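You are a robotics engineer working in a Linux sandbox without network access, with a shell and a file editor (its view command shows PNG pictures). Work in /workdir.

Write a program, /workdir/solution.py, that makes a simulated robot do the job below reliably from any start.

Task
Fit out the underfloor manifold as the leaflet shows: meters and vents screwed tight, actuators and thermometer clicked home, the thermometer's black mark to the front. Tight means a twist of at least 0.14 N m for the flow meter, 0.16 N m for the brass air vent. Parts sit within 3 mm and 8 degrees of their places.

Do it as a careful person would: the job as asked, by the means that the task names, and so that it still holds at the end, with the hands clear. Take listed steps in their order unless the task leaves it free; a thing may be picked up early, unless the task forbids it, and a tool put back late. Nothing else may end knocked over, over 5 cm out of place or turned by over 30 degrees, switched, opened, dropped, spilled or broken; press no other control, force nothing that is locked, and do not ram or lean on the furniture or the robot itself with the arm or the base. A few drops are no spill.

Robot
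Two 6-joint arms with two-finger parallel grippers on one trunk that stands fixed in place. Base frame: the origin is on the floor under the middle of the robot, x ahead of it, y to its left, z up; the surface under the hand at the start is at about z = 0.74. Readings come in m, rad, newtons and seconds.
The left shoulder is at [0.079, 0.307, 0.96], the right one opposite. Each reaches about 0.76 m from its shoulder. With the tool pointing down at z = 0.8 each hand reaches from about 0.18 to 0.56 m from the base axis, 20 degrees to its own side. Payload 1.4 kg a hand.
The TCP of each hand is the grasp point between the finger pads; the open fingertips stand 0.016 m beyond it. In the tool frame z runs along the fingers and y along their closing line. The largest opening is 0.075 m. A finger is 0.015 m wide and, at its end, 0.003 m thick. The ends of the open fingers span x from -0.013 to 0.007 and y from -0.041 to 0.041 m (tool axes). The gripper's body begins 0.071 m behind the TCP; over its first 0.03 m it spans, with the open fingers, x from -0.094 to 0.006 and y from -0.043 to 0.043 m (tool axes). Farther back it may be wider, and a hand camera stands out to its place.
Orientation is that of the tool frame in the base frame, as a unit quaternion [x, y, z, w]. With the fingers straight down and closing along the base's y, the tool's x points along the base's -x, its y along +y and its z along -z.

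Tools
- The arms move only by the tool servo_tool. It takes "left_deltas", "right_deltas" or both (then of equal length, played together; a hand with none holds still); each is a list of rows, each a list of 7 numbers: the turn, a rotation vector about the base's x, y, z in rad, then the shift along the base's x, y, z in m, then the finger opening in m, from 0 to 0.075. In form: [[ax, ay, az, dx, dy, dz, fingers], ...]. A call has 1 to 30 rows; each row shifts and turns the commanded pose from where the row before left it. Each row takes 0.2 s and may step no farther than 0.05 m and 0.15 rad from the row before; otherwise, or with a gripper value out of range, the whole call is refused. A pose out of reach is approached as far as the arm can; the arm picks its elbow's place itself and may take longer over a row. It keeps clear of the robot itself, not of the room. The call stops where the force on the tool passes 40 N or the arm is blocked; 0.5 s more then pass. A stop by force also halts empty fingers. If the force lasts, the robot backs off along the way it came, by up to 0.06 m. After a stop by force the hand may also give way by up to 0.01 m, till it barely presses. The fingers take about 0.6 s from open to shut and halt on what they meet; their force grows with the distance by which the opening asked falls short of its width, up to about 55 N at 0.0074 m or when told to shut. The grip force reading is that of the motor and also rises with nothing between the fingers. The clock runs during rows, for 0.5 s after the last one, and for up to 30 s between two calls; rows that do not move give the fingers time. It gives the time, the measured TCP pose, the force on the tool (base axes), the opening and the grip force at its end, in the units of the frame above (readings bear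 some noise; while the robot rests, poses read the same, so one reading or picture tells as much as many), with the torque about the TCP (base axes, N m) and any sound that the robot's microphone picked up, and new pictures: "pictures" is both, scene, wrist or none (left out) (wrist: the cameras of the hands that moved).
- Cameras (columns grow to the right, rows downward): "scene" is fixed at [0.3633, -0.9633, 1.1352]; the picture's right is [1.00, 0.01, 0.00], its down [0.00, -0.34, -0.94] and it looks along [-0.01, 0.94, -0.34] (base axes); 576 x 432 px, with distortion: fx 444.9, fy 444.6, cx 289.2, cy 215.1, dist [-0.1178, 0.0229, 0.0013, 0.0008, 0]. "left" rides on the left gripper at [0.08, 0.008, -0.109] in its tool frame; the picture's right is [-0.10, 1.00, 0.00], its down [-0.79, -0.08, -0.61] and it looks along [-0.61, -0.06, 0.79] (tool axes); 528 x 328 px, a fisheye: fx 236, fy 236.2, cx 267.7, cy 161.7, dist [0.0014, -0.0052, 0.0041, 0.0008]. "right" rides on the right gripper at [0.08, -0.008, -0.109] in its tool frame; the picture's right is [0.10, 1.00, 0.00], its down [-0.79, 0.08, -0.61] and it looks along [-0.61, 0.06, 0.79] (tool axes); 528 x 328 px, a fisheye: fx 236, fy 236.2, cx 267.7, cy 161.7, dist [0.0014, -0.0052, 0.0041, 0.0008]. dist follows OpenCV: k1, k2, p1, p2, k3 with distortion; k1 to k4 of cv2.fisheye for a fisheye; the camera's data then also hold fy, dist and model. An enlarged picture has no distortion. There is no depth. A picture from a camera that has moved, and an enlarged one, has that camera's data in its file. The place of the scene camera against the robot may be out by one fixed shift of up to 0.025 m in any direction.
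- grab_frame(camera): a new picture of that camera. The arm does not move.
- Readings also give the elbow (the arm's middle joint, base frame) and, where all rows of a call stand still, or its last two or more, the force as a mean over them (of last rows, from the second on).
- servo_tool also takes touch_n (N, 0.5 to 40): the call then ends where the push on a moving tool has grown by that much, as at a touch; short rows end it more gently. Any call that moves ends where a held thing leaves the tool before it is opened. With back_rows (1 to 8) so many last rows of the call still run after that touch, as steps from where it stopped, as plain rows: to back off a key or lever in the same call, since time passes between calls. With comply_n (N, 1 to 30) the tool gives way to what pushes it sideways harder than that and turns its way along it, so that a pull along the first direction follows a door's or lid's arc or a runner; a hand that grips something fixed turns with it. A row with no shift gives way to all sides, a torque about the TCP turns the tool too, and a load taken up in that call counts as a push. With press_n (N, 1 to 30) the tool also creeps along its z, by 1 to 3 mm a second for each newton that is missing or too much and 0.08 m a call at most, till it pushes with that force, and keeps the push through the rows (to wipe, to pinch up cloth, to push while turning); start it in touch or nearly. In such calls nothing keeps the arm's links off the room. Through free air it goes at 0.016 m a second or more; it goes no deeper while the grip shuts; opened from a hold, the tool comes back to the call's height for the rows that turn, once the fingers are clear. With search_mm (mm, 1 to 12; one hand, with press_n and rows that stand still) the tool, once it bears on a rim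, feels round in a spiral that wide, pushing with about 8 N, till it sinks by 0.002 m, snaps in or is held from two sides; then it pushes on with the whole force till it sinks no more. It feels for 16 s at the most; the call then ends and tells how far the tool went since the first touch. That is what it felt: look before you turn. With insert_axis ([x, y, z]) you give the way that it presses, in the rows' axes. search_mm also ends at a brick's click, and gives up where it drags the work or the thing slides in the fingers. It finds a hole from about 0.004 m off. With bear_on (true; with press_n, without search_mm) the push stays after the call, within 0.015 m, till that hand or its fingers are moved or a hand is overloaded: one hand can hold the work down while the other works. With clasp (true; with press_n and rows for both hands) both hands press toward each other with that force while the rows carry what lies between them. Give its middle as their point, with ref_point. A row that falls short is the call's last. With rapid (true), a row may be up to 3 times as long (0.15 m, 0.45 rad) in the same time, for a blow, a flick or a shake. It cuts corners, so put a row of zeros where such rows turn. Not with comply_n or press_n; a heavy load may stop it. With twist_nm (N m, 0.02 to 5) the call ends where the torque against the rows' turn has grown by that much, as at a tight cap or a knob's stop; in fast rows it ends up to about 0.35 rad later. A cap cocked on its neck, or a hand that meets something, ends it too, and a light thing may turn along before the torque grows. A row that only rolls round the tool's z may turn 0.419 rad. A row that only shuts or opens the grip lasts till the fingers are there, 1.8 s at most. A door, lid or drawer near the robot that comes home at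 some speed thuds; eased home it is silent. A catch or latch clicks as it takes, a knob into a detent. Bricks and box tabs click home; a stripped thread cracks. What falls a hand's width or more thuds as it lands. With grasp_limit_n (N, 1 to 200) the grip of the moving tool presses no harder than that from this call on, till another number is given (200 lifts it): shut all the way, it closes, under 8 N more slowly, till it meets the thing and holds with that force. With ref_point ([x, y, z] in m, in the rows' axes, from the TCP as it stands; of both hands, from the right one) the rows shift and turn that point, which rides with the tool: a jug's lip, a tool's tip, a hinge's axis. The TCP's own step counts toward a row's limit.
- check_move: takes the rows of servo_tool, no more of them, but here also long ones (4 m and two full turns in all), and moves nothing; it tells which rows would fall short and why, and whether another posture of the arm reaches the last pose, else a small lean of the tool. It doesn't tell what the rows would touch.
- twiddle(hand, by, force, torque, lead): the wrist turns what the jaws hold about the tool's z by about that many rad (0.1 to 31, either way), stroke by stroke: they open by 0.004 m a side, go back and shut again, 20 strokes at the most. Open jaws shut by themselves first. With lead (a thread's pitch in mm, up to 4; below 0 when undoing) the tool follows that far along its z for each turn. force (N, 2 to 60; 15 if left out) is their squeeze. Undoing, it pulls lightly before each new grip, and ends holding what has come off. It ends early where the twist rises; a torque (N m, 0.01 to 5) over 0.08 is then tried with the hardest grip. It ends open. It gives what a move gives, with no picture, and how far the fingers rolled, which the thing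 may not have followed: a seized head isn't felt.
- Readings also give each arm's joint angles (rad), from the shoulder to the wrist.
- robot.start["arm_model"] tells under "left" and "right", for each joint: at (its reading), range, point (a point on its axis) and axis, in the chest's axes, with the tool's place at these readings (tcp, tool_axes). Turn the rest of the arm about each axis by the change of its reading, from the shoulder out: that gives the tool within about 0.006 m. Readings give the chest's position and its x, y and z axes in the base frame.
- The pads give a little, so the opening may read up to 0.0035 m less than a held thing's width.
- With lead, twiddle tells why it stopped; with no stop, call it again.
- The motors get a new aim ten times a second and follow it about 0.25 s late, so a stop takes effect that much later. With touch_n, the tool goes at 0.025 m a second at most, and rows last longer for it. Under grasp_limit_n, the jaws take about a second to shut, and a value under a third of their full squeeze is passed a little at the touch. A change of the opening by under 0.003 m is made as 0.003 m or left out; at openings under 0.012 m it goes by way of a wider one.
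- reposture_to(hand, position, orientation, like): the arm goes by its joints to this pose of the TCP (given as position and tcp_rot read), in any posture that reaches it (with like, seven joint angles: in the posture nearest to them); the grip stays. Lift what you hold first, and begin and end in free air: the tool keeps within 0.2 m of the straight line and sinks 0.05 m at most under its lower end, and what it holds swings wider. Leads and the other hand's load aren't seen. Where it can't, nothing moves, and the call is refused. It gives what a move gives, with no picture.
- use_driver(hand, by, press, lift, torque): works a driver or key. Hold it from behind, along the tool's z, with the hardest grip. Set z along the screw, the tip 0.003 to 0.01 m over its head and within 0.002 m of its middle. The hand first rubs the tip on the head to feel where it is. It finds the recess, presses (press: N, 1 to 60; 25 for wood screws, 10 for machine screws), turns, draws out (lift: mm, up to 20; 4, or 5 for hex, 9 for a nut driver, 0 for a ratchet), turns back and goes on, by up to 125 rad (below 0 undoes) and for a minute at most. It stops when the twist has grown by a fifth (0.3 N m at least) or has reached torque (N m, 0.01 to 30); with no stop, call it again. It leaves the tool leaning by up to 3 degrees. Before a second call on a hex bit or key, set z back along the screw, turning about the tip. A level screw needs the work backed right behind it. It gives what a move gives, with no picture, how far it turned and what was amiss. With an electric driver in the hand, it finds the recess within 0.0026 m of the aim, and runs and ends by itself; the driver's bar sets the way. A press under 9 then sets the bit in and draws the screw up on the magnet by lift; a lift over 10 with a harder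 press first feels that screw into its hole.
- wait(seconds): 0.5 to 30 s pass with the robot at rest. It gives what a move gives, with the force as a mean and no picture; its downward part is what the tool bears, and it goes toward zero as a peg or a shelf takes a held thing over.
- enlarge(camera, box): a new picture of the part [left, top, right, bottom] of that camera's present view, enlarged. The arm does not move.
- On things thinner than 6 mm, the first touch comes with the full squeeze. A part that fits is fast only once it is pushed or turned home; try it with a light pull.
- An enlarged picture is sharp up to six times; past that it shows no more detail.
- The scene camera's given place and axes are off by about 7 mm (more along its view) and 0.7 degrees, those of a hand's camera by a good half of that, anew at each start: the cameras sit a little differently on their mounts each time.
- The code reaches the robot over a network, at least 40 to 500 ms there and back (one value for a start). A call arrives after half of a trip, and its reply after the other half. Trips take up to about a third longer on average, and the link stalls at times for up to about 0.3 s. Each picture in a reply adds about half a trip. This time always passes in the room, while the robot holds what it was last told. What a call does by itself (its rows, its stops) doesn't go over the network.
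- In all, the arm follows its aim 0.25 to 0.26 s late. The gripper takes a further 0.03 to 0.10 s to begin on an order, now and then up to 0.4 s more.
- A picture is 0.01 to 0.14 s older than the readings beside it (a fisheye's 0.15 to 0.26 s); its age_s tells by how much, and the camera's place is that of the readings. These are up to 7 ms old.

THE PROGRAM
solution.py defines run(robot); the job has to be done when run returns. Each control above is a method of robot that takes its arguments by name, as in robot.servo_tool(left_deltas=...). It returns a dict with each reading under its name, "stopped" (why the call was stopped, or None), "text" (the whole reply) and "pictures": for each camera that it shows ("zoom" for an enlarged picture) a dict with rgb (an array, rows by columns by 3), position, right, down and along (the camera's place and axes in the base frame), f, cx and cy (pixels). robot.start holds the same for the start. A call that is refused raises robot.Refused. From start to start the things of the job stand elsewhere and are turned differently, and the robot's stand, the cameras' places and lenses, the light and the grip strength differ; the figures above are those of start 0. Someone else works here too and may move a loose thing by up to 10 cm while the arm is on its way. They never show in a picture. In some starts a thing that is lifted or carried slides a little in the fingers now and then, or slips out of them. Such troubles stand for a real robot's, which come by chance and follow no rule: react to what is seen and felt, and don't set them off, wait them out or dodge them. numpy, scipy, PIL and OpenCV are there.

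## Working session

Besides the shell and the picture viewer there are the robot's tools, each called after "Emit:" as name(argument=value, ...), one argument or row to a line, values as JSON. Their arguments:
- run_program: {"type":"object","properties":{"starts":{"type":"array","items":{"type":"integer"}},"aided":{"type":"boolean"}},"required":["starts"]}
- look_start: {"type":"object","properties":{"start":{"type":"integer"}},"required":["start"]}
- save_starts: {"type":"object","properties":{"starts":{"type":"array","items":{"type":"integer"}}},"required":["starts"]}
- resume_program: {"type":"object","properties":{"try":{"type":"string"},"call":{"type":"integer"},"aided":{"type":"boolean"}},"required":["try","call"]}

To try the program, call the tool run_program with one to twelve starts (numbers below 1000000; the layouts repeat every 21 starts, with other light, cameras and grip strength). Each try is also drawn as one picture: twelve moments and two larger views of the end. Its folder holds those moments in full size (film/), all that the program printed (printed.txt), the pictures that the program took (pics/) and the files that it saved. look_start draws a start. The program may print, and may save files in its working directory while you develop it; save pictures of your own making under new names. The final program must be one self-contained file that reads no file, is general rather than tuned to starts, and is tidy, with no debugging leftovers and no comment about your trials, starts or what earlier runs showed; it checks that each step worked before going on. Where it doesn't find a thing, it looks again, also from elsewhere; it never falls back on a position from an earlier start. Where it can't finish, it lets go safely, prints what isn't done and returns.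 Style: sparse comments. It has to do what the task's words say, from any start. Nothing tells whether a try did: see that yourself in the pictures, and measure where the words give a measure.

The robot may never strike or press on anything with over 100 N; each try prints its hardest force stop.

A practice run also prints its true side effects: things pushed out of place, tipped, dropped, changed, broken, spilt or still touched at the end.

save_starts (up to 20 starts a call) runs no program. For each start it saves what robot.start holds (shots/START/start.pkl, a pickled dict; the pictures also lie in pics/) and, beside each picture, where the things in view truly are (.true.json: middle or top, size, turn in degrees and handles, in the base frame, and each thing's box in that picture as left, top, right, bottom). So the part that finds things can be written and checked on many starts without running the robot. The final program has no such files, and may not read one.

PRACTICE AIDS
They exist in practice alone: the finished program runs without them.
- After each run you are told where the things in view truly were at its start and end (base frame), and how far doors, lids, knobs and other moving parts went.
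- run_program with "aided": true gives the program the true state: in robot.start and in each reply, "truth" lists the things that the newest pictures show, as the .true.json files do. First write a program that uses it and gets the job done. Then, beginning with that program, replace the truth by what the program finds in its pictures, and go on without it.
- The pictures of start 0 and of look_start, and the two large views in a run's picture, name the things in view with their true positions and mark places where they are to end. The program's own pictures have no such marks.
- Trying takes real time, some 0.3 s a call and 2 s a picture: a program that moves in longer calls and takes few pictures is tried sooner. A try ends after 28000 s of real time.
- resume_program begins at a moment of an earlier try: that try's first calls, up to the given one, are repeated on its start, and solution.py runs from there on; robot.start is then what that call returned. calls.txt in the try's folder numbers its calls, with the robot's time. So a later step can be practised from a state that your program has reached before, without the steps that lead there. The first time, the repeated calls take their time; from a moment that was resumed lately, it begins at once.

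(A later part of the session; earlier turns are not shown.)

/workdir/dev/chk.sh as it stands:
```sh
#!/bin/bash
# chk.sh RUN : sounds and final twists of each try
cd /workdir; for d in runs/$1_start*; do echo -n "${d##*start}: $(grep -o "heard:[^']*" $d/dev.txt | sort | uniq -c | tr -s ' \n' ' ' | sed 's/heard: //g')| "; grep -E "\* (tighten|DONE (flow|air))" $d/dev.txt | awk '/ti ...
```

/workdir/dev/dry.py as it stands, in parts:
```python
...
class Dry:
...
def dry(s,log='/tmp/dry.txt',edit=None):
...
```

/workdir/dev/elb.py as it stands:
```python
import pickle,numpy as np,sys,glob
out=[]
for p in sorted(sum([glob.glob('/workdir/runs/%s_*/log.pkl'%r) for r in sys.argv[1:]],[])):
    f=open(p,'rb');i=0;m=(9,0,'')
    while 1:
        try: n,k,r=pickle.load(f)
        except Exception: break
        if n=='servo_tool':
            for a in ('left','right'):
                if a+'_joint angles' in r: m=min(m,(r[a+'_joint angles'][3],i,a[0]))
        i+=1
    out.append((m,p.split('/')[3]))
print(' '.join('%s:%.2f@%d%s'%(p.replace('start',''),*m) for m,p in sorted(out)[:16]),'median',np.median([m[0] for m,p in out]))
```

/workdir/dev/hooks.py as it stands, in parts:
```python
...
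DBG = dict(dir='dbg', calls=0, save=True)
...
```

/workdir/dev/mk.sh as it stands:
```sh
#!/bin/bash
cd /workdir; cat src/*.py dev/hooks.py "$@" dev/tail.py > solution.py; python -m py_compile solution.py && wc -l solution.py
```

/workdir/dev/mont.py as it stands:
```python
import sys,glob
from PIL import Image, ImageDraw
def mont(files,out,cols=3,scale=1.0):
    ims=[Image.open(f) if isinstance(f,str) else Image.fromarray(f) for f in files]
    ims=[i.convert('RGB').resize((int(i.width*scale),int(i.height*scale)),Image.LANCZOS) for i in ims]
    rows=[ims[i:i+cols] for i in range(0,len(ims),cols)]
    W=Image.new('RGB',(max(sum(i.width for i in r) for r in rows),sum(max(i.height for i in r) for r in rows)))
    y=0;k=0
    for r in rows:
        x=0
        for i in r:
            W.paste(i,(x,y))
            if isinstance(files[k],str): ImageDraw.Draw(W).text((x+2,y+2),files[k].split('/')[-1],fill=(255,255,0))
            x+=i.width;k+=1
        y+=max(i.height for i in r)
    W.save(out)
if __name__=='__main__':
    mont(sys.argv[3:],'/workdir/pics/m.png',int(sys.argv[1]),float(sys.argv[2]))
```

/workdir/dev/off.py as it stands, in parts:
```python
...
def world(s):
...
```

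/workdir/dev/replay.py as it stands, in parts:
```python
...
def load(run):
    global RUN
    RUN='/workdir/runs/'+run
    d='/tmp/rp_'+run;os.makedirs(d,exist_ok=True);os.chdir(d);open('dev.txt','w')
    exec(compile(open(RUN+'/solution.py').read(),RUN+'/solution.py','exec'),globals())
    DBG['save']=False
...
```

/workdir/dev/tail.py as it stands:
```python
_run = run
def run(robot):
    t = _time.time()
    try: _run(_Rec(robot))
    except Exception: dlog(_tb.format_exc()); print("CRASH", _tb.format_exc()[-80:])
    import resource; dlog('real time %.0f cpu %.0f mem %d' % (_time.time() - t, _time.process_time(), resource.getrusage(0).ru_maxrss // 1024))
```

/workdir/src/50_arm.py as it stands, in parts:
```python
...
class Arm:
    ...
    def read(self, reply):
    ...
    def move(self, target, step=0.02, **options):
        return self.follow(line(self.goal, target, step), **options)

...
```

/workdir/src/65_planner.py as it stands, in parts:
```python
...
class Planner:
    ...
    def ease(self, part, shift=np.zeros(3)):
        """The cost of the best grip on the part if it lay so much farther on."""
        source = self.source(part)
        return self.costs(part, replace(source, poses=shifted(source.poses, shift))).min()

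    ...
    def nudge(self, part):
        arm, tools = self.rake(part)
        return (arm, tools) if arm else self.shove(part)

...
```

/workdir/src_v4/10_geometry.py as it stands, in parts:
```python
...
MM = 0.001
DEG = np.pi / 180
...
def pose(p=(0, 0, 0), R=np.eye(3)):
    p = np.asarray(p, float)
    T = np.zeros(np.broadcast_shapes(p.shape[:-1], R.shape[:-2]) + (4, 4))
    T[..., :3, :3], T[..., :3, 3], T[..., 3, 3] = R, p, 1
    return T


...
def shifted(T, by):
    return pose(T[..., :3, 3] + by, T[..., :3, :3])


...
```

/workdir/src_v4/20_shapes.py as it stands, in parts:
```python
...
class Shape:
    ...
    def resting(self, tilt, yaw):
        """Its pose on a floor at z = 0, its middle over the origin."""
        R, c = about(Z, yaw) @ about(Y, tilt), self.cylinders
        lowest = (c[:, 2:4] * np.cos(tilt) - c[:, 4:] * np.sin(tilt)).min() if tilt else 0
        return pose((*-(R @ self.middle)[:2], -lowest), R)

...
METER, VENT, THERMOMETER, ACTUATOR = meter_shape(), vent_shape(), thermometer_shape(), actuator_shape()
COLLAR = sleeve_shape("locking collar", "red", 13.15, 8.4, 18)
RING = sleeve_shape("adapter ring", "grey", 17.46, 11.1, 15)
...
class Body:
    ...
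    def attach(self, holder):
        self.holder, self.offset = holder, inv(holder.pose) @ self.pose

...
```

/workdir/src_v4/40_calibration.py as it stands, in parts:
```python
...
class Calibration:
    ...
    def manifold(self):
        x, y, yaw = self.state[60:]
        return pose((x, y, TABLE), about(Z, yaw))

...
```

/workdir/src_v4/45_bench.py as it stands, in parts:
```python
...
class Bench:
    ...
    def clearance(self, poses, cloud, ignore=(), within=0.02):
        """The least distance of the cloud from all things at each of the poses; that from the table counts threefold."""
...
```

```bash
cd /workdir && cat > dev/t11.py <<'EOF'
__name__='x';exec(open('/workdir/dev/dry.py').read())
F=world(9);R=Dry(F);b=F.bench;DBG['log']='/tmp/x.txt';DBG['calls']=0
b.move(b.manifold,shifted(b.manifold.pose,F.HANDY-b.manifold.pose[:3,3]));P=F.planner;M=b.manifold.pose
rng=np.random.default_rng(int(sys.argv[1]))
for sh,i,tilt in [(METER,2,95),(VENT,5,90),(COLLAR,8,90),(COLLAR,8,0),(RING,13,0),(ACTUATOR,17,93)][int(sys.argv[1])%2::2]:
    b.parts=[]
    for seat in F.seats[:i]:
        q=Body(seat.shape,M@pose(seat.home));q.attach(b.manifold);b.parts.append(q)
    res=[]
    while len(res)<7:
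        p=np.array([rng.uniform(-.15,.19),rng.uniform(-.03,.03),.018]);az=rng.uniform(-180,180)
        T=M@shifted(sh.resting(tilt*DEG,az*DEG),p)
        if b.clearance(shifted(T,3*MM*Z)[None],sh.edges[:,:3])[0]<0: continue
        t=Body(sh,T);b.parts.append(t);t0=time.time();s=''
        for k in range(4):
            if P.ease(t)<12: s+='G';break
            arm,tools=P.nudge(t)
            if not arm: s+='g' if np.isfinite(P.ease(t)) else 'X';break
            s+='s';t.pose=shifted(t.pose,(tools[-1]-tools[0])[:3,3])
        b.parts.remove(t);res.append('%s(%d,%d,%d;%ds)'%(s,p[0]*1e3,p[1]*1e3,az,time.time()-t0))
    print(sh.name,tilt,*res,flush=True)
EOF
(timeout 560 python dev/t11.py 0 & timeout 560 python dev/t11.py 1; wait); sed -n 112,128p src/20_shapes.py | cut -c1-160
```

```text
flow meter 95 X(66,-13,-165;14s) X(-144,18,148;12s) X(56,13,15;17s) G(167,18,-179;0s) X(-90,21,14;11s) X(-48,-4,-169;15s) X(-107,10,52;5s)
air vent 90 X(172,-11,-27;18s) X(131,-5,17;12s) X(-37,17,-70;13s) X(-54,0,173;14s) G(176,13,14;0s) X(114,6,150;8s) X(-136,1,-14;9s)
locking collar 90 X(59,-6,178;15s) sG(183,11,54;41s) X(84,-6,-131;16s) X(95,1,-68;15s) X(15,23,156;21s) X(-28,4,-64;18s) X(52,-9,-39;15s)
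locking collar 0 X(-128,8,126;16s) X(51,-14,122;22s) X(23,0,91;27s) X(142,22,-10;20s) X(-56,-29,52;17s) X(94,20,-78;21s) X(-76,8,109;23s)
actuator 93 X(-141,10,150;9s) X(96,9,-24;7s) X(144,7,111;7s) X(-33,2,-109;8s) X(-6,9,-15;11s) X(49,20,81;7s) X(-25,-3,-47;11s)
adapter ring 0 X(152,-16,44;22s) X(-68,22,-158;20s) X(-35,-20,-17;20s) X(-12,-18,-147;17s) X(47,-12,61;14s) X(-82,26,-48;14s) X(-114,7,153;10s)
    s = Shape("manifold", "brown")

    def port(x, y, foot, top, r, bore):
        for radius, z in ((r - 0.2, top), (bore, top), (r - 0.35, foot + 0.5)):
            s.ring(radius, z, x, y, count=24)
        s.cylinder(r - 0.35, foot, top, x, y, sides=3)
        s.paint_round("brass", r - 2, top, x, y, 3)

    for x in LOOPS:
        port(x, 48, 100, 110, 12, 6.5)
        s.ring(10.4, 103.2, x, -48, count=24)
        s.cylinder(10.35, 84.5, 103.2, x, -48, sides=5)
        s.cylinder(16, 75, 84.5, x, -48)
        s.cylinder(1.5, 103, 106.5, x, -48)
        s.paint_round("brass", 6, 104, x, -48, 4)
        s.paint("white", [(x - 27.5, 48, 100), (x + 29, -48, 75)])
    port(-138, 48, 100, 120, 8, 3.4)
```

```bash
cd /workdir && rm -rf src_v5 && cp -r src src_v5 && dev/mk.sh dev/trace.py; df -h /workdir | tail -1
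```

```text
2479 solution.py
/dev/vda        252G   35G   47G  44% /
```

Emit:
run_program(
  starts=[67,68,69,71,73,74,75,76,77,78],
)

```text
start 67: the program ran to its end; ended at 4433 s after 3173 calls; force stops 0; side effects: ufh head3 on the floor; picture: runs/036_start67/film.png
truly, at the start (base frame, m): underfloor manifold middle [0.502, 0.047, 0.8], turned -107.0 degrees; red locking collar middle [0.296, -0.041, 0.749], turned 143.0 degrees; red locking collar middle [0.304, 0.227, 0.749], turned -140.0 degrees; red locking collar middle [0.297, 0.105, 0.749], turned -174.0 degrees; red locking collar middle [0.439, -0.31, 0.749], turned 94.0 degrees; grey adapter ring middle [0.293, -0.112, 0.747], turned 65.0 degrees; grey adapter ring middle [0.283, 0.024, 0.747], turned -63.0 degrees; grey adapter ring middle [0.306, -0.364, 0.747], turned -78.0 degrees; grey adapter ring middle [0.455, -0.413, 0.747], turned 12.0 degrees; flow meter middle [0.396, 0.471, 0.787], turned -87.0 degrees; flow meter middle [0.456, 0.474, 0.787], turned -87.0 degrees; flow meter middle [0.399, 0.416, 0.787], turned -87.0 degrees; flow meter middle [0.459, 0.419, 0.787], turned -87.0 degrees; brass air vent middle [0.407, 0.358, 0.784], turned -87.0 degrees; brass air vent middle [0.476, 0.362, 0.784], turned -87.0 degrees; dial thermometer middle [0.538, 0.443, 0.761], turned -87.0 degrees
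truly, at the end (base frame, m): underfloor manifold middle [0.434, 0.048, 0.8], turned -109.0 degrees; red locking collar middle [0.506, 0.11, 0.875], turned -125.0 degrees; red locking collar middle [0.488, 0.059, 0.875], turned -132.0 degrees; red locking collar middle [0.471, 0.007, 0.875], turned 123.0 degrees; grey adapter ring middle [0.414, 0.142, 0.83], turned 57.0 degrees; grey adapter ring middle [0.396, 0.088, 0.83], turned 7.0 degrees; brass air vent middle [0.432, -0.106, 0.872], turned -124.0 degrees; brass air vent middle [0.341, -0.075, 0.847], turned -139.0 degrees; dial thermometer middle [0.524, 0.163, 0.859], turned -109.0 degrees; white actuator middle [0.397, 0.089, 0.864], turned -36.0 degrees; white actuator middle [0.415, 0.141, 0.864], turned -71.0 degrees; white actuator middle [0.379, 0.037, 0.864], turned -160.0 degrees; white actuator middle [0.314, -0.544, 0.031], turned -77.0 degrees; drilled block middle [0.474, 0.42, 0.751], turned -87.0 degrees
Setback: the actuator is askew in the fingers.
Setback: the actuator slipped out of the fingers.
Setback: no actuator is to be found.
Setback: no actuator is to be found.
Setback: no actuator is to be found.
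Setback: no actuator is to be found.
Setback: no actuator is to be found.
Setback: no actuator is to be found.
Setback: no actuator is to be found.
Setback: no actuator is to be found.
Setback: no actuator is to be found.
Setback: no actuator is to be found.
Setback: no actuator is to be found.
Setback: no actuator is to be found.
Setback: no actuator is to be found.
Setback: no actuator is to be found.
Setback: no actuator is to be found.
Setback: no actuator is to be found.
Not done: actuator.

start 68: the program ran to its end; ended at 2017 s after 1493 calls; force stops 0; side effects: none; picture: runs/036_start68/film.png
truly, at the start (base frame, m): underfloor manifold middle [0.505, -0.01, 0.8], turned -88.0 degrees; red locking collar middle [0.355, 0.065, 0.749], turned 34.0 degrees; red locking collar middle [0.299, 0.112, 0.749], turned 147.0 degrees; red locking collar middle [0.321, -0.065, 0.749], turned -49.0 degrees; grey adapter ring middle [0.692, -0.282, 0.747], turned 2.0 degrees; grey adapter ring middle [0.52, -0.423, 0.747], turned 93.0 degrees; grey adapter ring middle [0.384, -0.384, 0.747], turned 79.0 degrees; grey adapter ring middle [0.367, -0.321, 0.747], turned 53.0 degrees; flow meter middle [0.447, 0.368, 0.787], turned -79.0 degrees; flow meter middle [0.506, 0.379, 0.787], turned -79.0 degrees; flow meter middle [0.458, 0.314, 0.787], turned -79.0 degrees; flow meter middle [0.516, 0.326, 0.787], turned -79.0 degrees; brass air vent middle [0.474, 0.258, 0.784], turned -79.0 degrees; brass air vent middle [0.542, 0.272, 0.784], turned -79.0 degrees; dial thermometer middle [0.591, 0.361, 0.761], turned -79.0 degrees; white actuator middle [0.516, -0.301, 0.759], turned -102.0 degrees
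truly, at the end (base frame, m): underfloor manifold middle [0.439, -0.023, 0.8], turned -91.0 degrees; red locking collar middle [0.487, -0.106, 0.875], turned -43.0 degrees; red locking collar middle [0.487, 0.06, 0.875], turned -30.0 degrees; red locking collar middle [0.487, -0.051, 0.875], turned 88.0 degrees; red locking collar middle [0.487, 0.005, 0.875], turned -63.0 degrees; grey adapter ring middle [0.39, -0.104, 0.83], turned -13.0 degrees; grey adapter ring middle [0.39, -0.05, 0.83], turned -178.0 degrees; grey adapter ring middle [0.391, 0.005, 0.83], turned 123.0 degrees; grey adapter ring middle [0.391, 0.06, 0.83], turned 112.0 degrees; flow meter middle [0.487, 0.004, 0.875], turned -137.0 degrees; flow meter middle [0.488, 0.059, 0.875], turned -124.0 degrees; flow meter middle [0.486, -0.106, 0.875], turned -111.0 degrees; flow meter middle [0.487, -0.051, 0.875], turned -90.0 degrees; brass air vent middle [0.485, -0.169, 0.872], turned -90.0 degrees; brass air vent middle [0.39, -0.168, 0.847], turned -122.0 degrees; dial thermometer middle [0.488, 0.115, 0.859], turned -91.0 degrees
The manifold is fitted out.

start 69: the program ran to its end; ended at 2149 s after 1609 calls; force stops 0; side effects: none; picture: runs/036_start69/film.png
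truly, at the start (base frame, m): underfloor manifold middle [0.455, 0.118, 0.8], turned -91.0 degrees; red locking collar middle [0.267, 0.138, 0.749], turned -32.0 degrees; red locking collar middle [0.591, 0.139, 0.749], turned 144.0 degrees; red locking collar middle [0.249, -0.053, 0.749], turned -68.0 degrees; red locking collar middle [0.3, -0.109, 0.749], turned 95.0 degrees; grey adapter ring middle [0.224, 0.052, 0.747], turned -116.0 degrees; grey adapter ring middle [0.294, -0.17, 0.747], turned 125.0 degrees; grey adapter ring middle [0.61, 0.068, 0.747], turned -163.0 degrees; grey adapter ring middle [0.656, -0.353, 0.747], turned -72.0 degrees; flow meter middle [0.342, 0.518, 0.787], turned -77.0 degrees; flow meter middle [0.4, 0.531, 0.787], turned -77.0 degrees; flow meter middle [0.354, 0.464, 0.787], turned -77.0 degrees; flow meter middle [0.412, 0.477, 0.787], turned -77.0 degrees; brass air vent middle [0.371, 0.408, 0.784], turned -77.0 degrees; brass air vent middle [0.44, 0.424, 0.784], turned -77.0 degrees; dial thermometer middle [0.486, 0.514, 0.761], turned -77.0 degrees
truly, at the end (base frame, m): underfloor manifold middle [0.424, 0.067, 0.8], turned -92.0 degrees; red locking collar middle [0.475, 0.149, 0.875], turned 25.0 degrees; red locking collar middle [0.472, 0.039, 0.875], turned -175.0 degrees; red locking collar middle [0.472, 0.094, 0.875], turned -10.0 degrees; red locking collar middle [0.469, -0.017, 0.875], turned 47.0 degrees; grey adapter ring middle [0.373, -0.014, 0.83], turned -73.0 degrees; grey adapter ring middle [0.376, 0.095, 0.83], turned 138.0 degrees; grey adapter ring middle [0.378, 0.151, 0.83], turned -138.0 degrees; grey adapter ring middle [0.374, 0.04, 0.83], turned -29.0 degrees; flow meter middle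 [0.472, 0.093, 0.875], turned -148.0 degrees; flow meter middle [0.474, 0.148, 0.875], turned -137.0 degrees; flow meter middle [0.469, -0.017, 0.875], turned -151.0 degrees; flow meter middle [0.471, 0.038, 0.875], turned -151.0 degrees; brass air vent middle [0.468, -0.08, 0.872], turned -138.0 degrees; brass air vent middle [0.372, -0.077, 0.847], turned -137.0 degrees; dial thermometer middle [0.475, 0.204, 0.859], turned -92.0 degrees
The manifold is fitted out.

start 71: the program ran to its end; ended at 2103 s after 1538 calls; force stops 0; side effects: none; picture: runs/036_start71/film.png
truly, at the start (base frame, m): underfloor manifold middle [0.549, 0.058, 0.8], turned -96.0 degrees; red locking collar middle [0.309, -0.099, 0.749], turned -92.0 degrees; red locking collar middle [0.312, 0.075, 0.749], turned -153.0 degrees; red locking collar middle [0.382, -0.368, 0.749], turned 180.0 degrees; red locking collar middle [0.498, -0.2, 0.749], turned -162.0 degrees; grey adapter ring middle [0.358, -0.316, 0.747], turned -97.0 degrees; grey adapter ring middle [0.618, -0.38, 0.747], turned -57.0 degrees; grey adapter ring middle [0.667, -0.277, 0.747], turned 37.0 degrees; grey adapter ring middle [0.474, -0.354, 0.747], turned -24.0 degrees; flow meter middle [0.444, 0.443, 0.787], turned -81.0 degrees; flow meter middle [0.503, 0.452, 0.787], turned -81.0 degrees; flow meter middle [0.453, 0.389, 0.787], turned -81.0 degrees; flow meter middle [0.512, 0.398, 0.787], turned -81.0 degrees; brass air vent middle [0.467, 0.332, 0.784], turned -81.0 degrees; brass air vent middle [0.536, 0.343, 0.784], turned -81.0 degrees; dial thermometer middle [0.588, 0.43, 0.761], turned -81.0 degrees
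truly, at the end (base frame, m): underfloor manifold middle [0.434, 0.047, 0.8], turned -99.0 degrees; red locking collar middle [0.493, 0.122, 0.875], turned -59.0 degrees; red locking collar middle [0.486, 0.068, 0.875], turned -132.0 degrees; red locking collar middle [0.468, -0.041, 0.875], turned -131.0 degrees; red locking collar middle [0.476, 0.012, 0.875], turned -137.0 degrees; grey adapter ring middle [0.39, 0.081, 0.83], turned -46.0 degrees; grey adapter ring middle [0.373, -0.027, 0.83], turned -5.0 degrees; grey adapter ring middle [0.398, 0.136, 0.83], turned 88.0 degrees; grey adapter ring middle [0.381, 0.027, 0.83], turned 27.0 degrees; flow meter middle [0.485, 0.067, 0.875], turned -102.0 degrees; flow meter middle [0.494, 0.122, 0.875], turned -115.0 degrees; flow meter middle [0.468, -0.041, 0.875], turned -145.0 degrees; flow meter middle [0.477, 0.013, 0.875], turned -139.0 degrees; brass air vent middle [0.459, -0.104, 0.872], turned -156.0 degrees; brass air vent middle [0.364, -0.09, 0.847], turned -143.0 degrees; dial thermometer middle [0.502, 0.176, 0.859], turned -99.0 degrees
Setback: the fingers did not close on the part as expected.
Setback: the locking collar has moved.
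The manifold is fitted out.

start 73: the program ran to its end; ended at 2032 s after 1439 calls; force stops 0; side effects: none; picture: runs/036_start73/film.png
truly, at the start (base frame, m): underfloor manifold middle [0.484, -0.044, 0.8], turned -77.0 degrees; red locking collar middle [0.303, 0.16, 0.749], turned -121.0 degrees; red locking collar middle [0.298, 0.009, 0.749], turned 110.0 degrees; red locking collar middle [0.306, -0.246, 0.749], turned 115.0 degrees; red locking collar middle [0.358, -0.536, 0.749], turned 41.0 degrees; grey adapter ring middle [0.476, -0.434, 0.747], turned 51.0 degrees; grey adapter ring middle [0.54, -0.564, 0.747], turned 7.0 degrees; grey adapter ring middle [0.377, -0.407, 0.747], turned 152.0 degrees; grey adapter ring middle [0.305, -0.155, 0.747], turned -98.0 degrees; flow meter middle [0.403, 0.375, 0.787], turned -85.0 degrees; flow meter middle [0.462, 0.381, 0.787], turned -85.0 degrees; flow meter middle [0.408, 0.321, 0.787], turned -85.0 degrees; flow meter middle [0.467, 0.326, 0.787], turned -85.0 degrees; brass air vent middle [0.418, 0.263, 0.784], turned -85.0 degrees; brass air vent middle [0.488, 0.27, 0.784], turned -85.0 degrees; dial thermometer middle [0.545, 0.354, 0.761], turned -85.0 degrees
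truly, at the end (base frame, m): underfloor manifold middle [0.443, -0.014, 0.8], turned -78.0 degrees; red locking collar middle [0.472, 0.078, 0.875], turned -64.0 degrees; red locking collar middle [0.484, 0.024, 0.875], turned 150.0 degrees; red locking collar middle [0.496, -0.031, 0.875], turned 84.0 degrees; red locking collar middle [0.508, -0.084, 0.875], turned 113.0 degrees; grey adapter ring middle [0.401, -0.051, 0.83], turned 123.0 degrees; grey adapter ring middle [0.413, -0.105, 0.83], turned 64.0 degrees; grey adapter ring middle [0.391, 0.003, 0.83], turned -106.0 degrees; grey adapter ring middle [0.378, 0.056, 0.83], turned -68.0 degrees; flow meter middle [0.484, 0.023, 0.875], turned -122.0 degrees; flow meter middle [0.473, 0.077, 0.875], turned -123.0 degrees; flow meter middle [0.508, -0.084, 0.875], turned -93.0 degrees; flow meter middle [0.496, -0.031, 0.875], turned -127.0 degrees; brass air vent middle [0.521, -0.146, 0.872], turned -124.0 degrees; brass air vent middle [0.428, -0.167, 0.847], turned -124.0 degrees; dial thermometer middle [0.461, 0.131, 0.859], turned -78.0 degrees
The manifold is fitted out.

start 74: the program ran to its end; ended at 2564 s after 1393 calls; force stops 0; side effects: none; picture: runs/036_start74/film.png
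truly, at the start (base frame, m): underfloor manifold middle [0.549, 0.007, 0.8], turned -97.0 degrees; red locking collar middle [0.295, 0.024, 0.749], turned 129.0 degrees; red locking collar middle [0.292, 0.152, 0.749], turned -163.0 degrees; red locking collar middle [0.342, -0.051, 0.749], turned -63.0 degrees; red locking collar middle [0.347, 0.142, 0.749], turned -17.0 degrees; grey adapter ring middle [0.367, 0.012, 0.747], turned -45.0 degrees; grey adapter ring middle [0.389, -0.184, 0.747], turned 113.0 degrees; grey adapter ring middle [0.658, -0.445, 0.747], turned -158.0 degrees; grey adapter ring middle [0.309, -0.416, 0.747], turned 121.0 degrees; flow meter middle [0.41, 0.446, 0.787], turned -97.0 degrees; flow meter middle [0.469, 0.439, 0.787], turned -97.0 degrees; flow meter middle [0.403, 0.392, 0.787], turned -97.0 degrees; flow meter middle [0.463, 0.384, 0.787], turned -97.0 degrees; brass air vent middle [0.401, 0.333, 0.784], turned -97.0 degrees; brass air vent middle [0.47, 0.325, 0.784], turned -97.0 degrees; dial thermometer middle [0.544, 0.394, 0.761], turned -97.0 degrees
truly, at the end (base frame, m): underfloor manifold middle [0.434, 0.05, 0.8], turned -94.0 degrees; red locking collar middle [0.48, 0.019, 0.875], turned -178.0 degrees; red locking collar middle [0.485, 0.074, 0.875], turned -108.0 degrees; red locking collar middle [0.477, -0.037, 0.875], turned -67.0 degrees; red locking collar middle [0.489, 0.129, 0.875], turned -5.0 degrees; grey adapter ring middle [0.392, 0.135, 0.83], turned -64.0 degrees; grey adapter ring middle [0.388, 0.08, 0.83], turned 139.0 degrees; grey adapter ring middle [0.381, -0.03, 0.83], turned -87.0 degrees; grey adapter ring middle [0.384, 0.025, 0.83], turned -140.0 degrees; flow meter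 middle [0.484, 0.073, 0.875], turned -169.0 degrees; flow meter middle [0.488, 0.128, 0.875], turned -140.0 degrees; flow meter middle [0.48, 0.019, 0.875], turned -127.0 degrees; flow meter middle [0.476, -0.036, 0.875], turned -165.0 degrees; brass air vent middle [0.376, -0.093, 0.847], turned -168.0 degrees; brass air vent middle [0.472, -0.1, 0.872], turned -153.0 degrees; dial thermometer middle [0.492, 0.184, 0.859], turned -94.0 degrees
The manifold is fitted out.

start 75: the program ran to its end; ended at 2329 s after 1502 calls; force stops 0; side effects: none; picture: runs/036_start75/film.png
truly, at the start (base frame, m): underfloor manifold middle [0.537, 0.111, 0.8], turned -84.0 degrees; red locking collar middle [0.327, 0.255, 0.749], turned -33.0 degrees; red locking collar middle [0.346, 0.08, 0.749], turned 72.0 degrees; red locking collar middle [0.353, -0.271, 0.749], turned 92.0 degrees; red locking collar middle [0.281, 0.032, 0.749], turned -111.0 degrees; grey adapter ring middle [0.601, -0.268, 0.747], turned 153.0 degrees; grey adapter ring middle [0.461, -0.335, 0.747], turned -179.0 degrees; grey adapter ring middle [0.376, 0.191, 0.747], turned 91.0 degrees; grey adapter ring middle [0.349, -0.039, 0.747], turned 165.0 degrees; flow meter middle [0.411, 0.495, 0.787], turned -65.0 degrees; flow meter middle [0.465, 0.52, 0.787], turned -65.0 degrees; flow meter middle [0.434, 0.445, 0.787], turned -65.0 degrees; flow meter middle [0.489, 0.47, 0.787], turned -65.0 degrees; brass air vent middle [0.464, 0.394, 0.784], turned -65.0 degrees; brass air vent middle [0.527, 0.424, 0.784], turned -65.0 degrees; dial thermometer middle [0.553, 0.522, 0.761], turned -65.0 degrees
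truly, at the end (base frame, m): underfloor manifold middle [0.431, 0.064, 0.8], turned -84.0 degrees; red locking collar middle [0.47, 0.152, 0.875], turned -42.0 degrees; red locking collar middle [0.475, 0.097, 0.875], turned 90.0 degrees; red locking collar middle [0.487, -0.013, 0.875], turned 127.0 degrees; red locking collar middle [0.482, 0.042, 0.875], turned -75.0 degrees; grey adapter ring middle [0.379, 0.086, 0.83], turned -158.0 degrees; grey adapter ring middle [0.385, 0.031, 0.83], turned -128.0 degrees; grey adapter ring middle [0.373, 0.142, 0.83], turned 141.0 degrees; grey adapter ring middle [0.392, -0.024, 0.83], turned 170.0 degrees; flow meter middle [0.476, 0.097, 0.875], turned -114.0 degrees; flow meter middle [0.47, 0.151, 0.875], turned -115.0 degrees; flow meter middle [0.487, -0.013, 0.875], turned -128.0 degrees; flow meter middle [0.481, 0.042, 0.875], turned -132.0 degrees; brass air vent middle [0.494, -0.076, 0.872], turned -129.0 degrees; brass air vent middle [0.399, -0.086, 0.847], turned -127.0 degrees; dial thermometer middle [0.464, 0.207, 0.859], turned -84.0 degrees
The manifold is fitted out.

start 76: the program ran to its end; ended at 2058 s after 1544 calls; force stops 0; side effects: none; picture: runs/036_start76/film.png
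truly, at the start (base frame, m): underfloor manifold middle [0.517, 0.009, 0.8], turned -93.0 degrees; red locking collar middle [0.302, 0.227, 0.749], turned 78.0 degrees; red locking collar middle [0.655, -0.101, 0.749], turned 103.0 degrees; red locking collar middle [0.303, -0.082, 0.749], turned -73.0 degrees; red locking collar middle [0.363, -0.13, 0.749], turned 15.0 degrees; grey adapter ring middle [0.31, -0.277, 0.747], turned 152.0 degrees; grey adapter ring middle [0.334, -0.337, 0.747], turned 15.0 degrees; grey adapter ring middle [0.372, -0.004, 0.747], turned -124.0 degrees; grey adapter ring middle [0.421, -0.449, 0.747], turned 71.0 degrees; flow meter middle [0.419, 0.394, 0.787], turned -84.0 degrees; flow meter middle [0.479, 0.4, 0.787], turned -84.0 degrees; flow meter middle [0.425, 0.339, 0.787], turned -84.0 degrees; flow meter middle [0.485, 0.345, 0.787], turned -84.0 degrees; brass air vent middle [0.436, 0.282, 0.784], turned -84.0 degrees; brass air vent middle [0.506, 0.289, 0.784], turned -84.0 degrees; dial thermometer middle [0.562, 0.373, 0.761], turned -84.0 degrees
truly, at the end (base frame, m): underfloor manifold middle [0.433, -0.009, 0.8], turned -98.0 degrees; red locking collar middle [0.493, 0.066, 0.875], turned 129.0 degrees; red locking collar middle [0.484, 0.012, 0.875], turned -177.0 degrees; red locking collar middle [0.47, -0.098, 0.875], turned -96.0 degrees; red locking collar middle [0.477, -0.043, 0.875], turned -36.0 degrees; grey adapter ring middle [0.389, 0.024, 0.83], turned -142.0 degrees; grey adapter ring middle [0.382, -0.03, 0.83], turned 81.0 degrees; grey adapter ring middle [0.397, 0.08, 0.83], turned -88.0 degrees; grey adapter ring middle [0.374, -0.085, 0.83], turned 137.0 degrees; flow meter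 middle [0.485, 0.011, 0.875], turned -97.0 degrees; flow meter middle [0.493, 0.066, 0.875], turned -114.0 degrees; flow meter middle [0.469, -0.097, 0.875], turned -119.0 degrees; flow meter middle [0.477, -0.043, 0.875], turned -149.0 degrees; brass air vent middle [0.46, -0.16, 0.872], turned -100.0 degrees; brass air vent middle [0.365, -0.147, 0.847], turned -128.0 degrees; dial thermometer middle [0.5, 0.121, 0.859], turned -98.0 degrees
Setback: the actuator sits awkwardly in the fingers.
Setback: the actuator slipped out of the fingers.
The manifold is fitted out.

start 77: the program ran to its end; ended at 2523 s after 1568 calls; force stops 0; side effects: none; picture: runs/036_start77/film.png
truly, at the start (base frame, m): underfloor manifold middle [0.532, 0.117, 0.8], turned -89.0 degrees; red locking collar middle [0.336, 0.155, 0.749], turned 111.0 degrees; red locking collar middle [0.332, -0.032, 0.749], turned 75.0 degrees; red locking collar middle [0.392, 0.082, 0.749], turned -43.0 degrees; red locking collar middle [0.402, -0.042, 0.749], turned 178.0 degrees; grey adapter ring middle [0.736, -0.251, 0.747], turned -40.0 degrees; grey adapter ring middle [0.69, -0.175, 0.747], turned 42.0 degrees; grey adapter ring middle [0.391, -0.233, 0.747], turned -67.0 degrees; grey adapter ring middle [0.474, -0.369, 0.747], turned -156.0 degrees; flow meter middle [0.345, 0.486, 0.787], turned -85.0 degrees; flow meter middle [0.405, 0.491, 0.787], turned -85.0 degrees; flow meter middle [0.35, 0.431, 0.787], turned -85.0 degrees; flow meter middle [0.409, 0.436, 0.787], turned -85.0 degrees; brass air vent middle [0.359, 0.374, 0.784], turned -85.0 degrees; brass air vent middle [0.429, 0.379, 0.784], turned -85.0 degrees; dial thermometer middle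 [0.487, 0.462, 0.761], turned -85.0 degrees
truly, at the end (base frame, m): underfloor manifold middle [0.433, 0.062, 0.8], turned -86.0 degrees; red locking collar middle [0.48, 0.092, 0.875], turned 130.0 degrees; red locking collar middle [0.483, 0.037, 0.875], turned 80.0 degrees; red locking collar middle [0.487, -0.018, 0.875], turned -104.0 degrees; red locking collar middle [0.477, 0.148, 0.875], turned -118.0 degrees; grey adapter ring middle [0.391, -0.024, 0.83], turned -29.0 degrees; grey adapter ring middle [0.388, 0.031, 0.83], turned 61.0 degrees; grey adapter ring middle [0.38, 0.141, 0.83], turned -32.0 degrees; grey adapter ring middle [0.384, 0.086, 0.83], turned -94.0 degrees; flow meter middle [0.48, 0.093, 0.875], turned -146.0 degrees; flow meter middle [0.476, 0.148, 0.875], turned -149.0 degrees; flow meter middle [0.487, -0.017, 0.875], turned -160.0 degrees; flow meter middle [0.483, 0.038, 0.875], turned -147.0 degrees; brass air vent middle [0.491, -0.08, 0.872], turned -160.0 degrees; brass air vent middle [0.395, -0.087, 0.847], turned -146.0 degrees; dial thermometer middle [0.472, 0.203, 0.859], turned -87.0 degrees
Setback: the locking collar sits awkwardly in the fingers.
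Setback: there is no way to get at the adapter ring.
The manifold is fitted out.

start 78: the program ran to its end; ended at 2013 s after 1529 calls; force stops 0; side effects: none; picture: runs/036_start78/film.png
truly, at the start (base frame, m): underfloor manifold middle [0.515, 0.02, 0.8], turned -89.0 degrees; red locking collar middle [0.324, 0.137, 0.749], turned -119.0 degrees; red locking collar middle [0.318, -0.13, 0.749], turned 162.0 degrees; red locking collar middle [0.287, 0.016, 0.749], turned 170.0 degrees; red locking collar middle [0.354, -0.302, 0.749], turned 7.0 degrees; grey adapter ring middle [0.378, -0.452, 0.747], turned -88.0 degrees; grey adapter ring middle [0.355, -0.199, 0.747], turned -47.0 degrees; grey adapter ring middle [0.558, -0.457, 0.747], turned 149.0 degrees; grey adapter ring middle [0.304, -0.38, 0.747], turned 105.0 degrees; flow meter middle [0.372, 0.41, 0.787], turned -83.0 degrees; flow meter middle [0.432, 0.417, 0.787], turned -83.0 degrees; flow meter middle [0.379, 0.355, 0.787], turned -83.0 degrees; flow meter middle [0.439, 0.363, 0.787], turned -83.0 degrees; brass air vent middle [0.392, 0.298, 0.784], turned -83.0 degrees; brass air vent middle [0.461, 0.307, 0.784], turned -83.0 degrees; dial thermometer middle [0.516, 0.393, 0.761], turned -83.0 degrees
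truly, at the end (base frame, m): underfloor manifold middle [0.44, 0.019, 0.8], turned -92.0 degrees; red locking collar middle [0.492, 0.1, 0.875], turned -105.0 degrees; red locking collar middle [0.486, -0.064, 0.875], turned 159.0 degrees; red locking collar middle [0.49, 0.045, 0.875], turned -163.0 degrees; red locking collar middle [0.488, -0.009, 0.875], turned 32.0 degrees; grey adapter ring middle [0.391, -0.007, 0.83], turned -17.0 degrees; grey adapter ring middle [0.395, 0.104, 0.83], turned -6.0 degrees; grey adapter ring middle [0.389, -0.061, 0.83], turned -153.0 degrees; grey adapter ring middle [0.393, 0.048, 0.83], turned -109.0 degrees; flow meter middle [0.489, 0.045, 0.875], turned -92.0 degrees; flow meter middle [0.492, 0.1, 0.875], turned -137.0 degrees; flow meter middle [0.485, -0.065, 0.875], turned -108.0 degrees; flow meter middle [0.487, -0.01, 0.875], turned -126.0 degrees; brass air vent middle [0.483, -0.128, 0.872], turned -150.0 degrees; brass air vent middle [0.387, -0.125, 0.847], turned -132.0 degrees; dial thermometer middle [0.494, 0.156, 0.859], turned -92.0 degrees
Setback: the fingers did not close on the part as expected.
Setback: the actuator has moved.
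The manifold is fitted out.
```

```bash
cd /workdir; dev/chk.sh 036; grep -c "centred False" runs/036_*/dev.txt | tr '\n' ' ' | sed 's/runs\/036_start//g; s/\/dev.txt//g'; echo; n=$(grep -n "askew" runs/036_start67/dev.txt | head -1 | cut -d: -f1); sed -n $((n-32)),$((n+24))p runs/036_start67/dev.txt | sed 's/\.0\([],]\)/\1/g; s/, /,/g; s/  */ /g' | cut -c1-130 | awk '/fit#/{c++; if(c>2) next} !/fit#/{c=0} {print}'
```

```text
67:  4 snap 1 thud | 0.43 0.34 0.42 0.35 0.54 0.40 
68:  5 snap | 0.37 0.40 0.34 0.28 0.48 0.39 
69:  5 snap | 0.38 0.32 0.34 0.38 0.45 0.35 
71:  5 snap | 0.36 0.44 0.37 0.38 0.34 0.35 
73:  5 snap | 0.38 0.40 0.45 0.36 0.42 0.39 
74:  5 snap | 0.34 0.41 0.38 0.37 0.37 0.56 
75:  5 snap | 0.39 0.34 0.46 0.40 0.39 0.47 
76:  5 snap | 0.43 0.39 0.34 0.36 0.43 0.41 
77:  5 snap | 0.40 0.38 0.34 0.39 0.39 0.48 
78:  5 snap | 0.35 0.33 0.34 0.35 0.34 0.41 
67:0 68:0 69:0 71:0 73:0 74:0 75:0 76:0 77:0 78:0 
[1406] send 20 lag [0.6,-0.4,-0.8] [0.4,0.1,0.4] F [0.58,1.75,1.04] T [0.01,0,-0.02] gap 62.3/0N
[1407] send 20 lag [4.7,3.6,2.6] [0.3,-0.8,0.2] F [-2.22,0.47,0.34] T [0.02,0.01,0.04] gap 72.5/0N
[1409] fit#388 manifold s=0.00 n=0 u=0 d=[0,0,0] [0,0,0]
[1409] fit#389 actuator s=0.53 n=144 u=3 d=[8.3,-2.6,4.1] [-0,-0.6,-0]
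[1410] * take actuator@[638,-311,767] r [633,-311,771] az -0 lean 23 room 14
[1411] send 4 lag [4.8,3.7,3.4] [0.3,-1.3,-0.2] F [0.71,-0.03,-0.07] T [0.01,-0.01,-0.01] gap 53.9/0N
[1412] send 2 lag [-8.6,1.3,-4.6] [0.2,1.7,-0.2] F [3.9,-0.3,-0.5] T [0,0.04,0] gap 53.9/0N
[1413] send 2 lag [0.5,1.5,2.4] [0.2,-0.2,0] F [-3.3,0.2,1.5] T [0.02,0,-0.01] gap 53.9/0N
[1414] send 2 lag [-5.9,1.2,-4.8] [0.2,1.7,-0.1] F [4.1,0,-0.3] T [0,0.01,-0.02] gap 53.9/0N
[1415] send 2 lag [-7.1,2.2,-5.6] [0.3,1.8,-0.1] F [5.1,0.2,-1.2] T [0,0.02,-0.02] gap 53.9/0N
[1415] feel left -1.7 lag [-7.1,2.2,-5.6] [0.3,1.8,-0.1] F [5.1,0.2,-1.2] T [0,0.02,-0.02] gap 53.9/0N
[1416] send 2 lag [-1,1.3,1.4] [0.3,0.1,-0.2] F [-3.7,0,-0.2] T [-0.03,-0.04,0] gap 53.9/0N
[1417] send 2 lag [-5.3,1,-4.1] [0.3,1.3,-0.2] F [4.6,0.4,-0.7] T [0.02,0.07,0.01] gap 53.9/0N
[1417] feel left -2.6 lag [-5.3,1,-4.1] [0.3,1.3,-0.2] F [4.6,0.4,-0.7] T [0.02,0.07,0.01] gap 53.9/0N
[1418] send 2 lag [-4.8,1.9,-4.2] [0.2,1.2,0] F [1.17,0.08,-0.34] T [0.02,-0.03,0.02] gap 40.1/23N
[1418] grasp 40.0 lag [-4.8,1.9,-4.2] [0.2,1.2,0] F [1.17,0.08,-0.34] T [0.02,-0.03,0.02] gap 40.1/23N
[1419] send 3 lag [1.4,0.4,-4] [0.3,-0.1,-0.1] F [0.2,0.5,0.6] T [0,-0.02,-0.01] gap 41.2/0N
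[1422] fit#391 actuator s=0.07 n=181 u=1 d=[1.4,-0,1.1] [-0.1,1.2,-0]
[1422] fit#392 actuator s=0.13 n=163 u=10 d=[3.1,1.5,12.6] [-0.6,18.1,0.2]
[1422] grip False [2.9,-0,28.4] tilt [-21.6,0]
[1422] * TROUBLE the actuator is askew in the fingers
[1423] ! servo_tool stopped=stopped in row 1 (right hand): the held thing left the tool; the commanded pose is now the measured on
[1424] ! wait stopped=None ['heard: thud']
[1424] * TROUBLE the actuator slipped out of the fingers
[1425] send 2 lag [-2.4,0.2,-2.4] [0.1,0.5,0] F [2.66,-0.07,-0.21] T [0.02,0.03,-0.01] gap 13.5/0N
[1426] send 3 lag [2.3,0,2.4] [-0,-0.6,0] F [-4.1,0.7,0.4] T [-0.02,-0.03,0] gap 13.5/0N
[1427] send 6 lag [-1.5,0.1,-3.2] [-0,0.8,-0] F [2.8,-0.5,-1.6] T [0,0,0.01] gap 13.5/0N
[1428] send 10 lag [2.2,1.3,-3] [0.1,-0.3,0.5] F [1.88,-0.52,0.26] T [0.02,-0.02,0.01] gap 78.1/0N
[1430] fit#404 manifold s=0.55 n=264 u=1 d=[-0.4,-0.8,-1.2] [-0.1,0.2,-0]
[1431] hunt#405 actuator s=0.17 c=0.79 n=188 at [752,-77,765] tilt 94
[1432] send 8 lag [-0.8,-0.9,1.7] [0.7,-0.2,0.6] F [-3.1,-1.02,-1.22] T [-0.01,-0.01,0.03] gap 78.1/0N
[1434] fit#406 manifold s=0.00 n=0 u=0 d=[0,0,0] [0,0,0]
[1435] hunt#407 actuator s=0.09 c=0.97 n=174 at [583,-592,762] tilt 92
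[1436] send 15 lag [-1.4,-1.7,1.3] [-0.5,0,-0.9] F [-2.7,0.75,-0.59] T [-0.03,0.02,-0.02] gap 78.1/0N
[1438] fit#408 manifold s=0.47 n=442 u=0 d=[0.4,0.1,0.4] [-0,0,-0.1]
[1439] hunt#409 actuator s=0.16 c=1.00 n=163 at [766,-69,762] tilt 93
[1440] send 14 lag [-0.6,3,3] [0.4,0.2,0.5] F [-0.47,0.31,0.88] T [0,0.01,0.03] gap 72.5/0N
[1442] fit#410 manifold s=0.00 n=0 u=0 d=[0,0,0] [0,0,0]
[1442] fit#411 actuator s=0.54 n=142 u=0 d=[-1.8,1.2,-0.3] [-0,-0,-0]
[1443] * take actuator@[426,-514,766] r [423,-512,779] az -30 lean 16 room 96
[1444] send 4 lag [-0.2,1.9,-0.7] [0,0.1,0.2] F [0.36,-0.13,0.65] T [0.03,-0.03,0.02] gap 54.3/0N
[1445] send 2 lag [0.3,1.9,2.1] [0.2,0.1,0.2] F [-0.4,0.8,1.1] T [0.06,0.03,0] gap 54.3/0N
[1446] send 2 lag [-1.1,1.5,1.5] [0.2,0.2,0] F [0.2,0.6,1.4] T [0.05,0,0] gap 54.3/0N
[1447] send 2 lag [-0.4,1,1.9] [0.1,0.1,0.1] F [0.4,-0.1,1.6] T [0.02,0.05,0.01] gap 54.3/0N
```

```bash
cd /workdir && python dev/mont.py 4 0.55 runs/036_start67/dbg/0389.jpg runs/036_start67/dbg/0391.jpg runs/036_start67/dbg/040[46].jpg; cat > /tmp/a.py <<'EOF'
import pickle,numpy as np,sys,cv2,glob
f=open('runs/036_start67/log.pkl','rb');i=0
while i<1426:
    n,k,r=pickle.load(f)
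    if i>1417: print(i,n,r.get('time_s'),r.get('right_position'),r.get('right_finger_gap'),r.get('right_finger_force'))
    i+=1
EOF
python /tmp/a.py
```

```text
1418 servo_tool 1906.7 [0.6231, -0.3137, 0.7707] 0.0384 23.2
1419 servo_tool 1907.9 [0.6269, -0.3154, 0.807] 0.0395 0.1
1420 enlarge None None None None
1421 enlarge None None None None
1422 enlarge None None None None
1423 servo_tool 1911.0 [0.6259, -0.3162, 0.8119] 0.0 32.8
1424 wait 1912.6 [0.6261, -0.3157, 0.8122] 0.0 34.0
1425 servo_tool 1913.8 [0.6235, -0.316, 0.8095] 0.0129 0.1
```

View /workdir/pics/m.png

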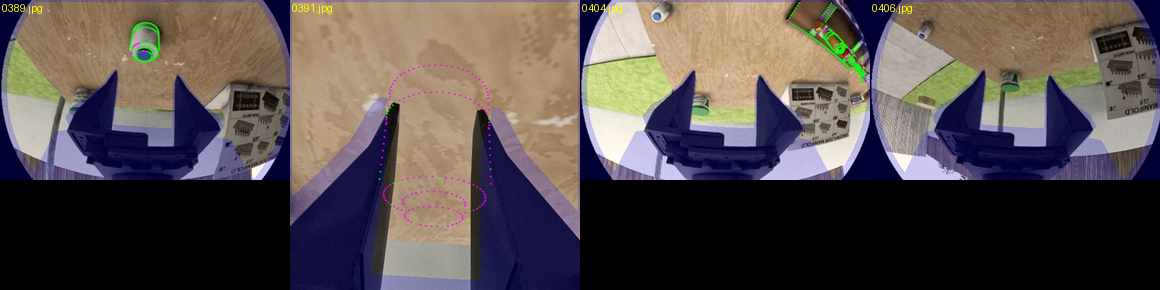

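```bash
cd /workdir && for s in 76 77; do echo == $s; grep -a "^\[[0-9]*\] \* \|  grip " runs/036_start$s/dev.txt | grep -a -B3 -A6 TROUBLE | sed 's/\.0\([],]\)/\1/g; s/, /,/g; s/  */ /g' | cut -c1-140; done; grep -a "\* rake" runs/036_*/dev.txt | sed 's/\.0\([],]\)/\1/g; s/, /,/g; s/runs.036_start//; s/.dev.txt//' | cut -c1-140; python dev/elb.py 036; grep -ah "  ! " runs/036_*/dev.txt | grep -av "heard\|left the tool" | cut -c1-200
```

```text
== 76
[1459] * DONE actuator [28,-48] t=1944 cpu=171
[1464] * take actuator(L91 az-38)@[661,-413,761] r [661,-413,765] az -38 lean 36 room 18
[1476] grip True [6.3,0.1,-7.7] tilt [18.2,-2.6]
[1476] * TROUBLE the actuator sits awkwardly in the fingers
[1481] grip True [5.7,0.2,-4] tilt [24.6,-2.7]
[1481] * put_down r [422,-362,790] az -15 lean 25 room 81 -> actuator(L180 az-6)@[415,-360,766]
[1483] * TROUBLE the actuator slipped out of the fingers
[1494] * take actuator(L93 az40)@[409,-408,761] r [415,-403,766] az 40 lean -33 room 38
[1504] grip True [24.1,-0,20.4] tilt [-49.3,-0.3]
[1504] * insert actuator r [371,-87,871] az 67 lean 59 room 51
[1507] grip True [23.7,-0,21] tilt [-49.7,-0.3]
[1513] grip True [23.8,-0,21] tilt [-49.8,-0.3]
[1519] grip True [23.8,0,21] tilt [-49.8,-0.3]
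== 77
[65] grip True [0.7,0.1,21.8] tilt [-6.6,-0]
[79] * take collar@[390,82,749] r [390,80,762] az 90 lean 8 room 22
[89] grip True [-3.1,-0.4,16.5] tilt [-8,-0.2]
[89] * TROUBLE the locking collar sits awkwardly in the fingers
[93] grip True [-3.2,-0.4,16.4] tilt [-7.8,-0.2]
[93] * put_down r [355,-135,761] az 30 lean 0 room 88 -> collar@[359,-133,753]
[97] grip True [-3.3,-0.4,16.5] tilt [-7.8,-0.2]
[112] * take collar@[330,-34,749] r [328,-35,762] az 45 lean 7 room 98
[122] grip True [2.9,-0.3,21.1] tilt [-9,-0.1]
[122] * put_down r [370,-345,761] az 0 lean 9 room 94 -> collar@[370,-345,749]
--
[1243] grip True [8.8,-0.4,16.5] tilt [-40.3,0.2]
[1250] grip True [8.5,-0.3,16.9] tilt [-40.3,0.2]
[1265] * DONE adapter ring [28,-48] t=2050 cpu=142
[1265] * TROUBLE there is no way to get at the adapter ring
[1267] * rake ring@[734,-250,747] right [[771,-247,746],[672,-254,746]] lean [47,20] roll -1
[1272] * take actuator(L92 az175)@[652,-276,760] r [644,-275,764] az -5 lean 32 room 38
[1282] grip True [-26.2,-0.5,19.3] tilt [49.7,0.3]
[1282] * put_down r [341,-391,779] az -60 lean -40 room 19 -> actuator@[340,-390,771]
[1286] grip True [-26.2,-0.7,19.2] tilt [49.8,0.6]
[1298] * rake ring@[733,-249,748] right [[770,-246,746],[680,-253,746]] lean [47,22] roll -1
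77:[1267] * rake ring@[734,-250,747] right [[771,-247,746],[672,-254,746]] lean [47,20] roll -1
77:[1298] * rake ring@[733,-249,748] right [[770,-246,746],[680,-253,746]] lean [47,22] roll -1
036_77:0.32@1313r 036_67:0.36@1407r 036_76:0.40@495l 036_74:0.41@728l 036_68:0.45@1235r 036_73:0.45@1265r 036_71:0.50@748l 036_78:0.58@742l 036_75:0.58@791l 036_69:0.59@539l median 0.4495
```

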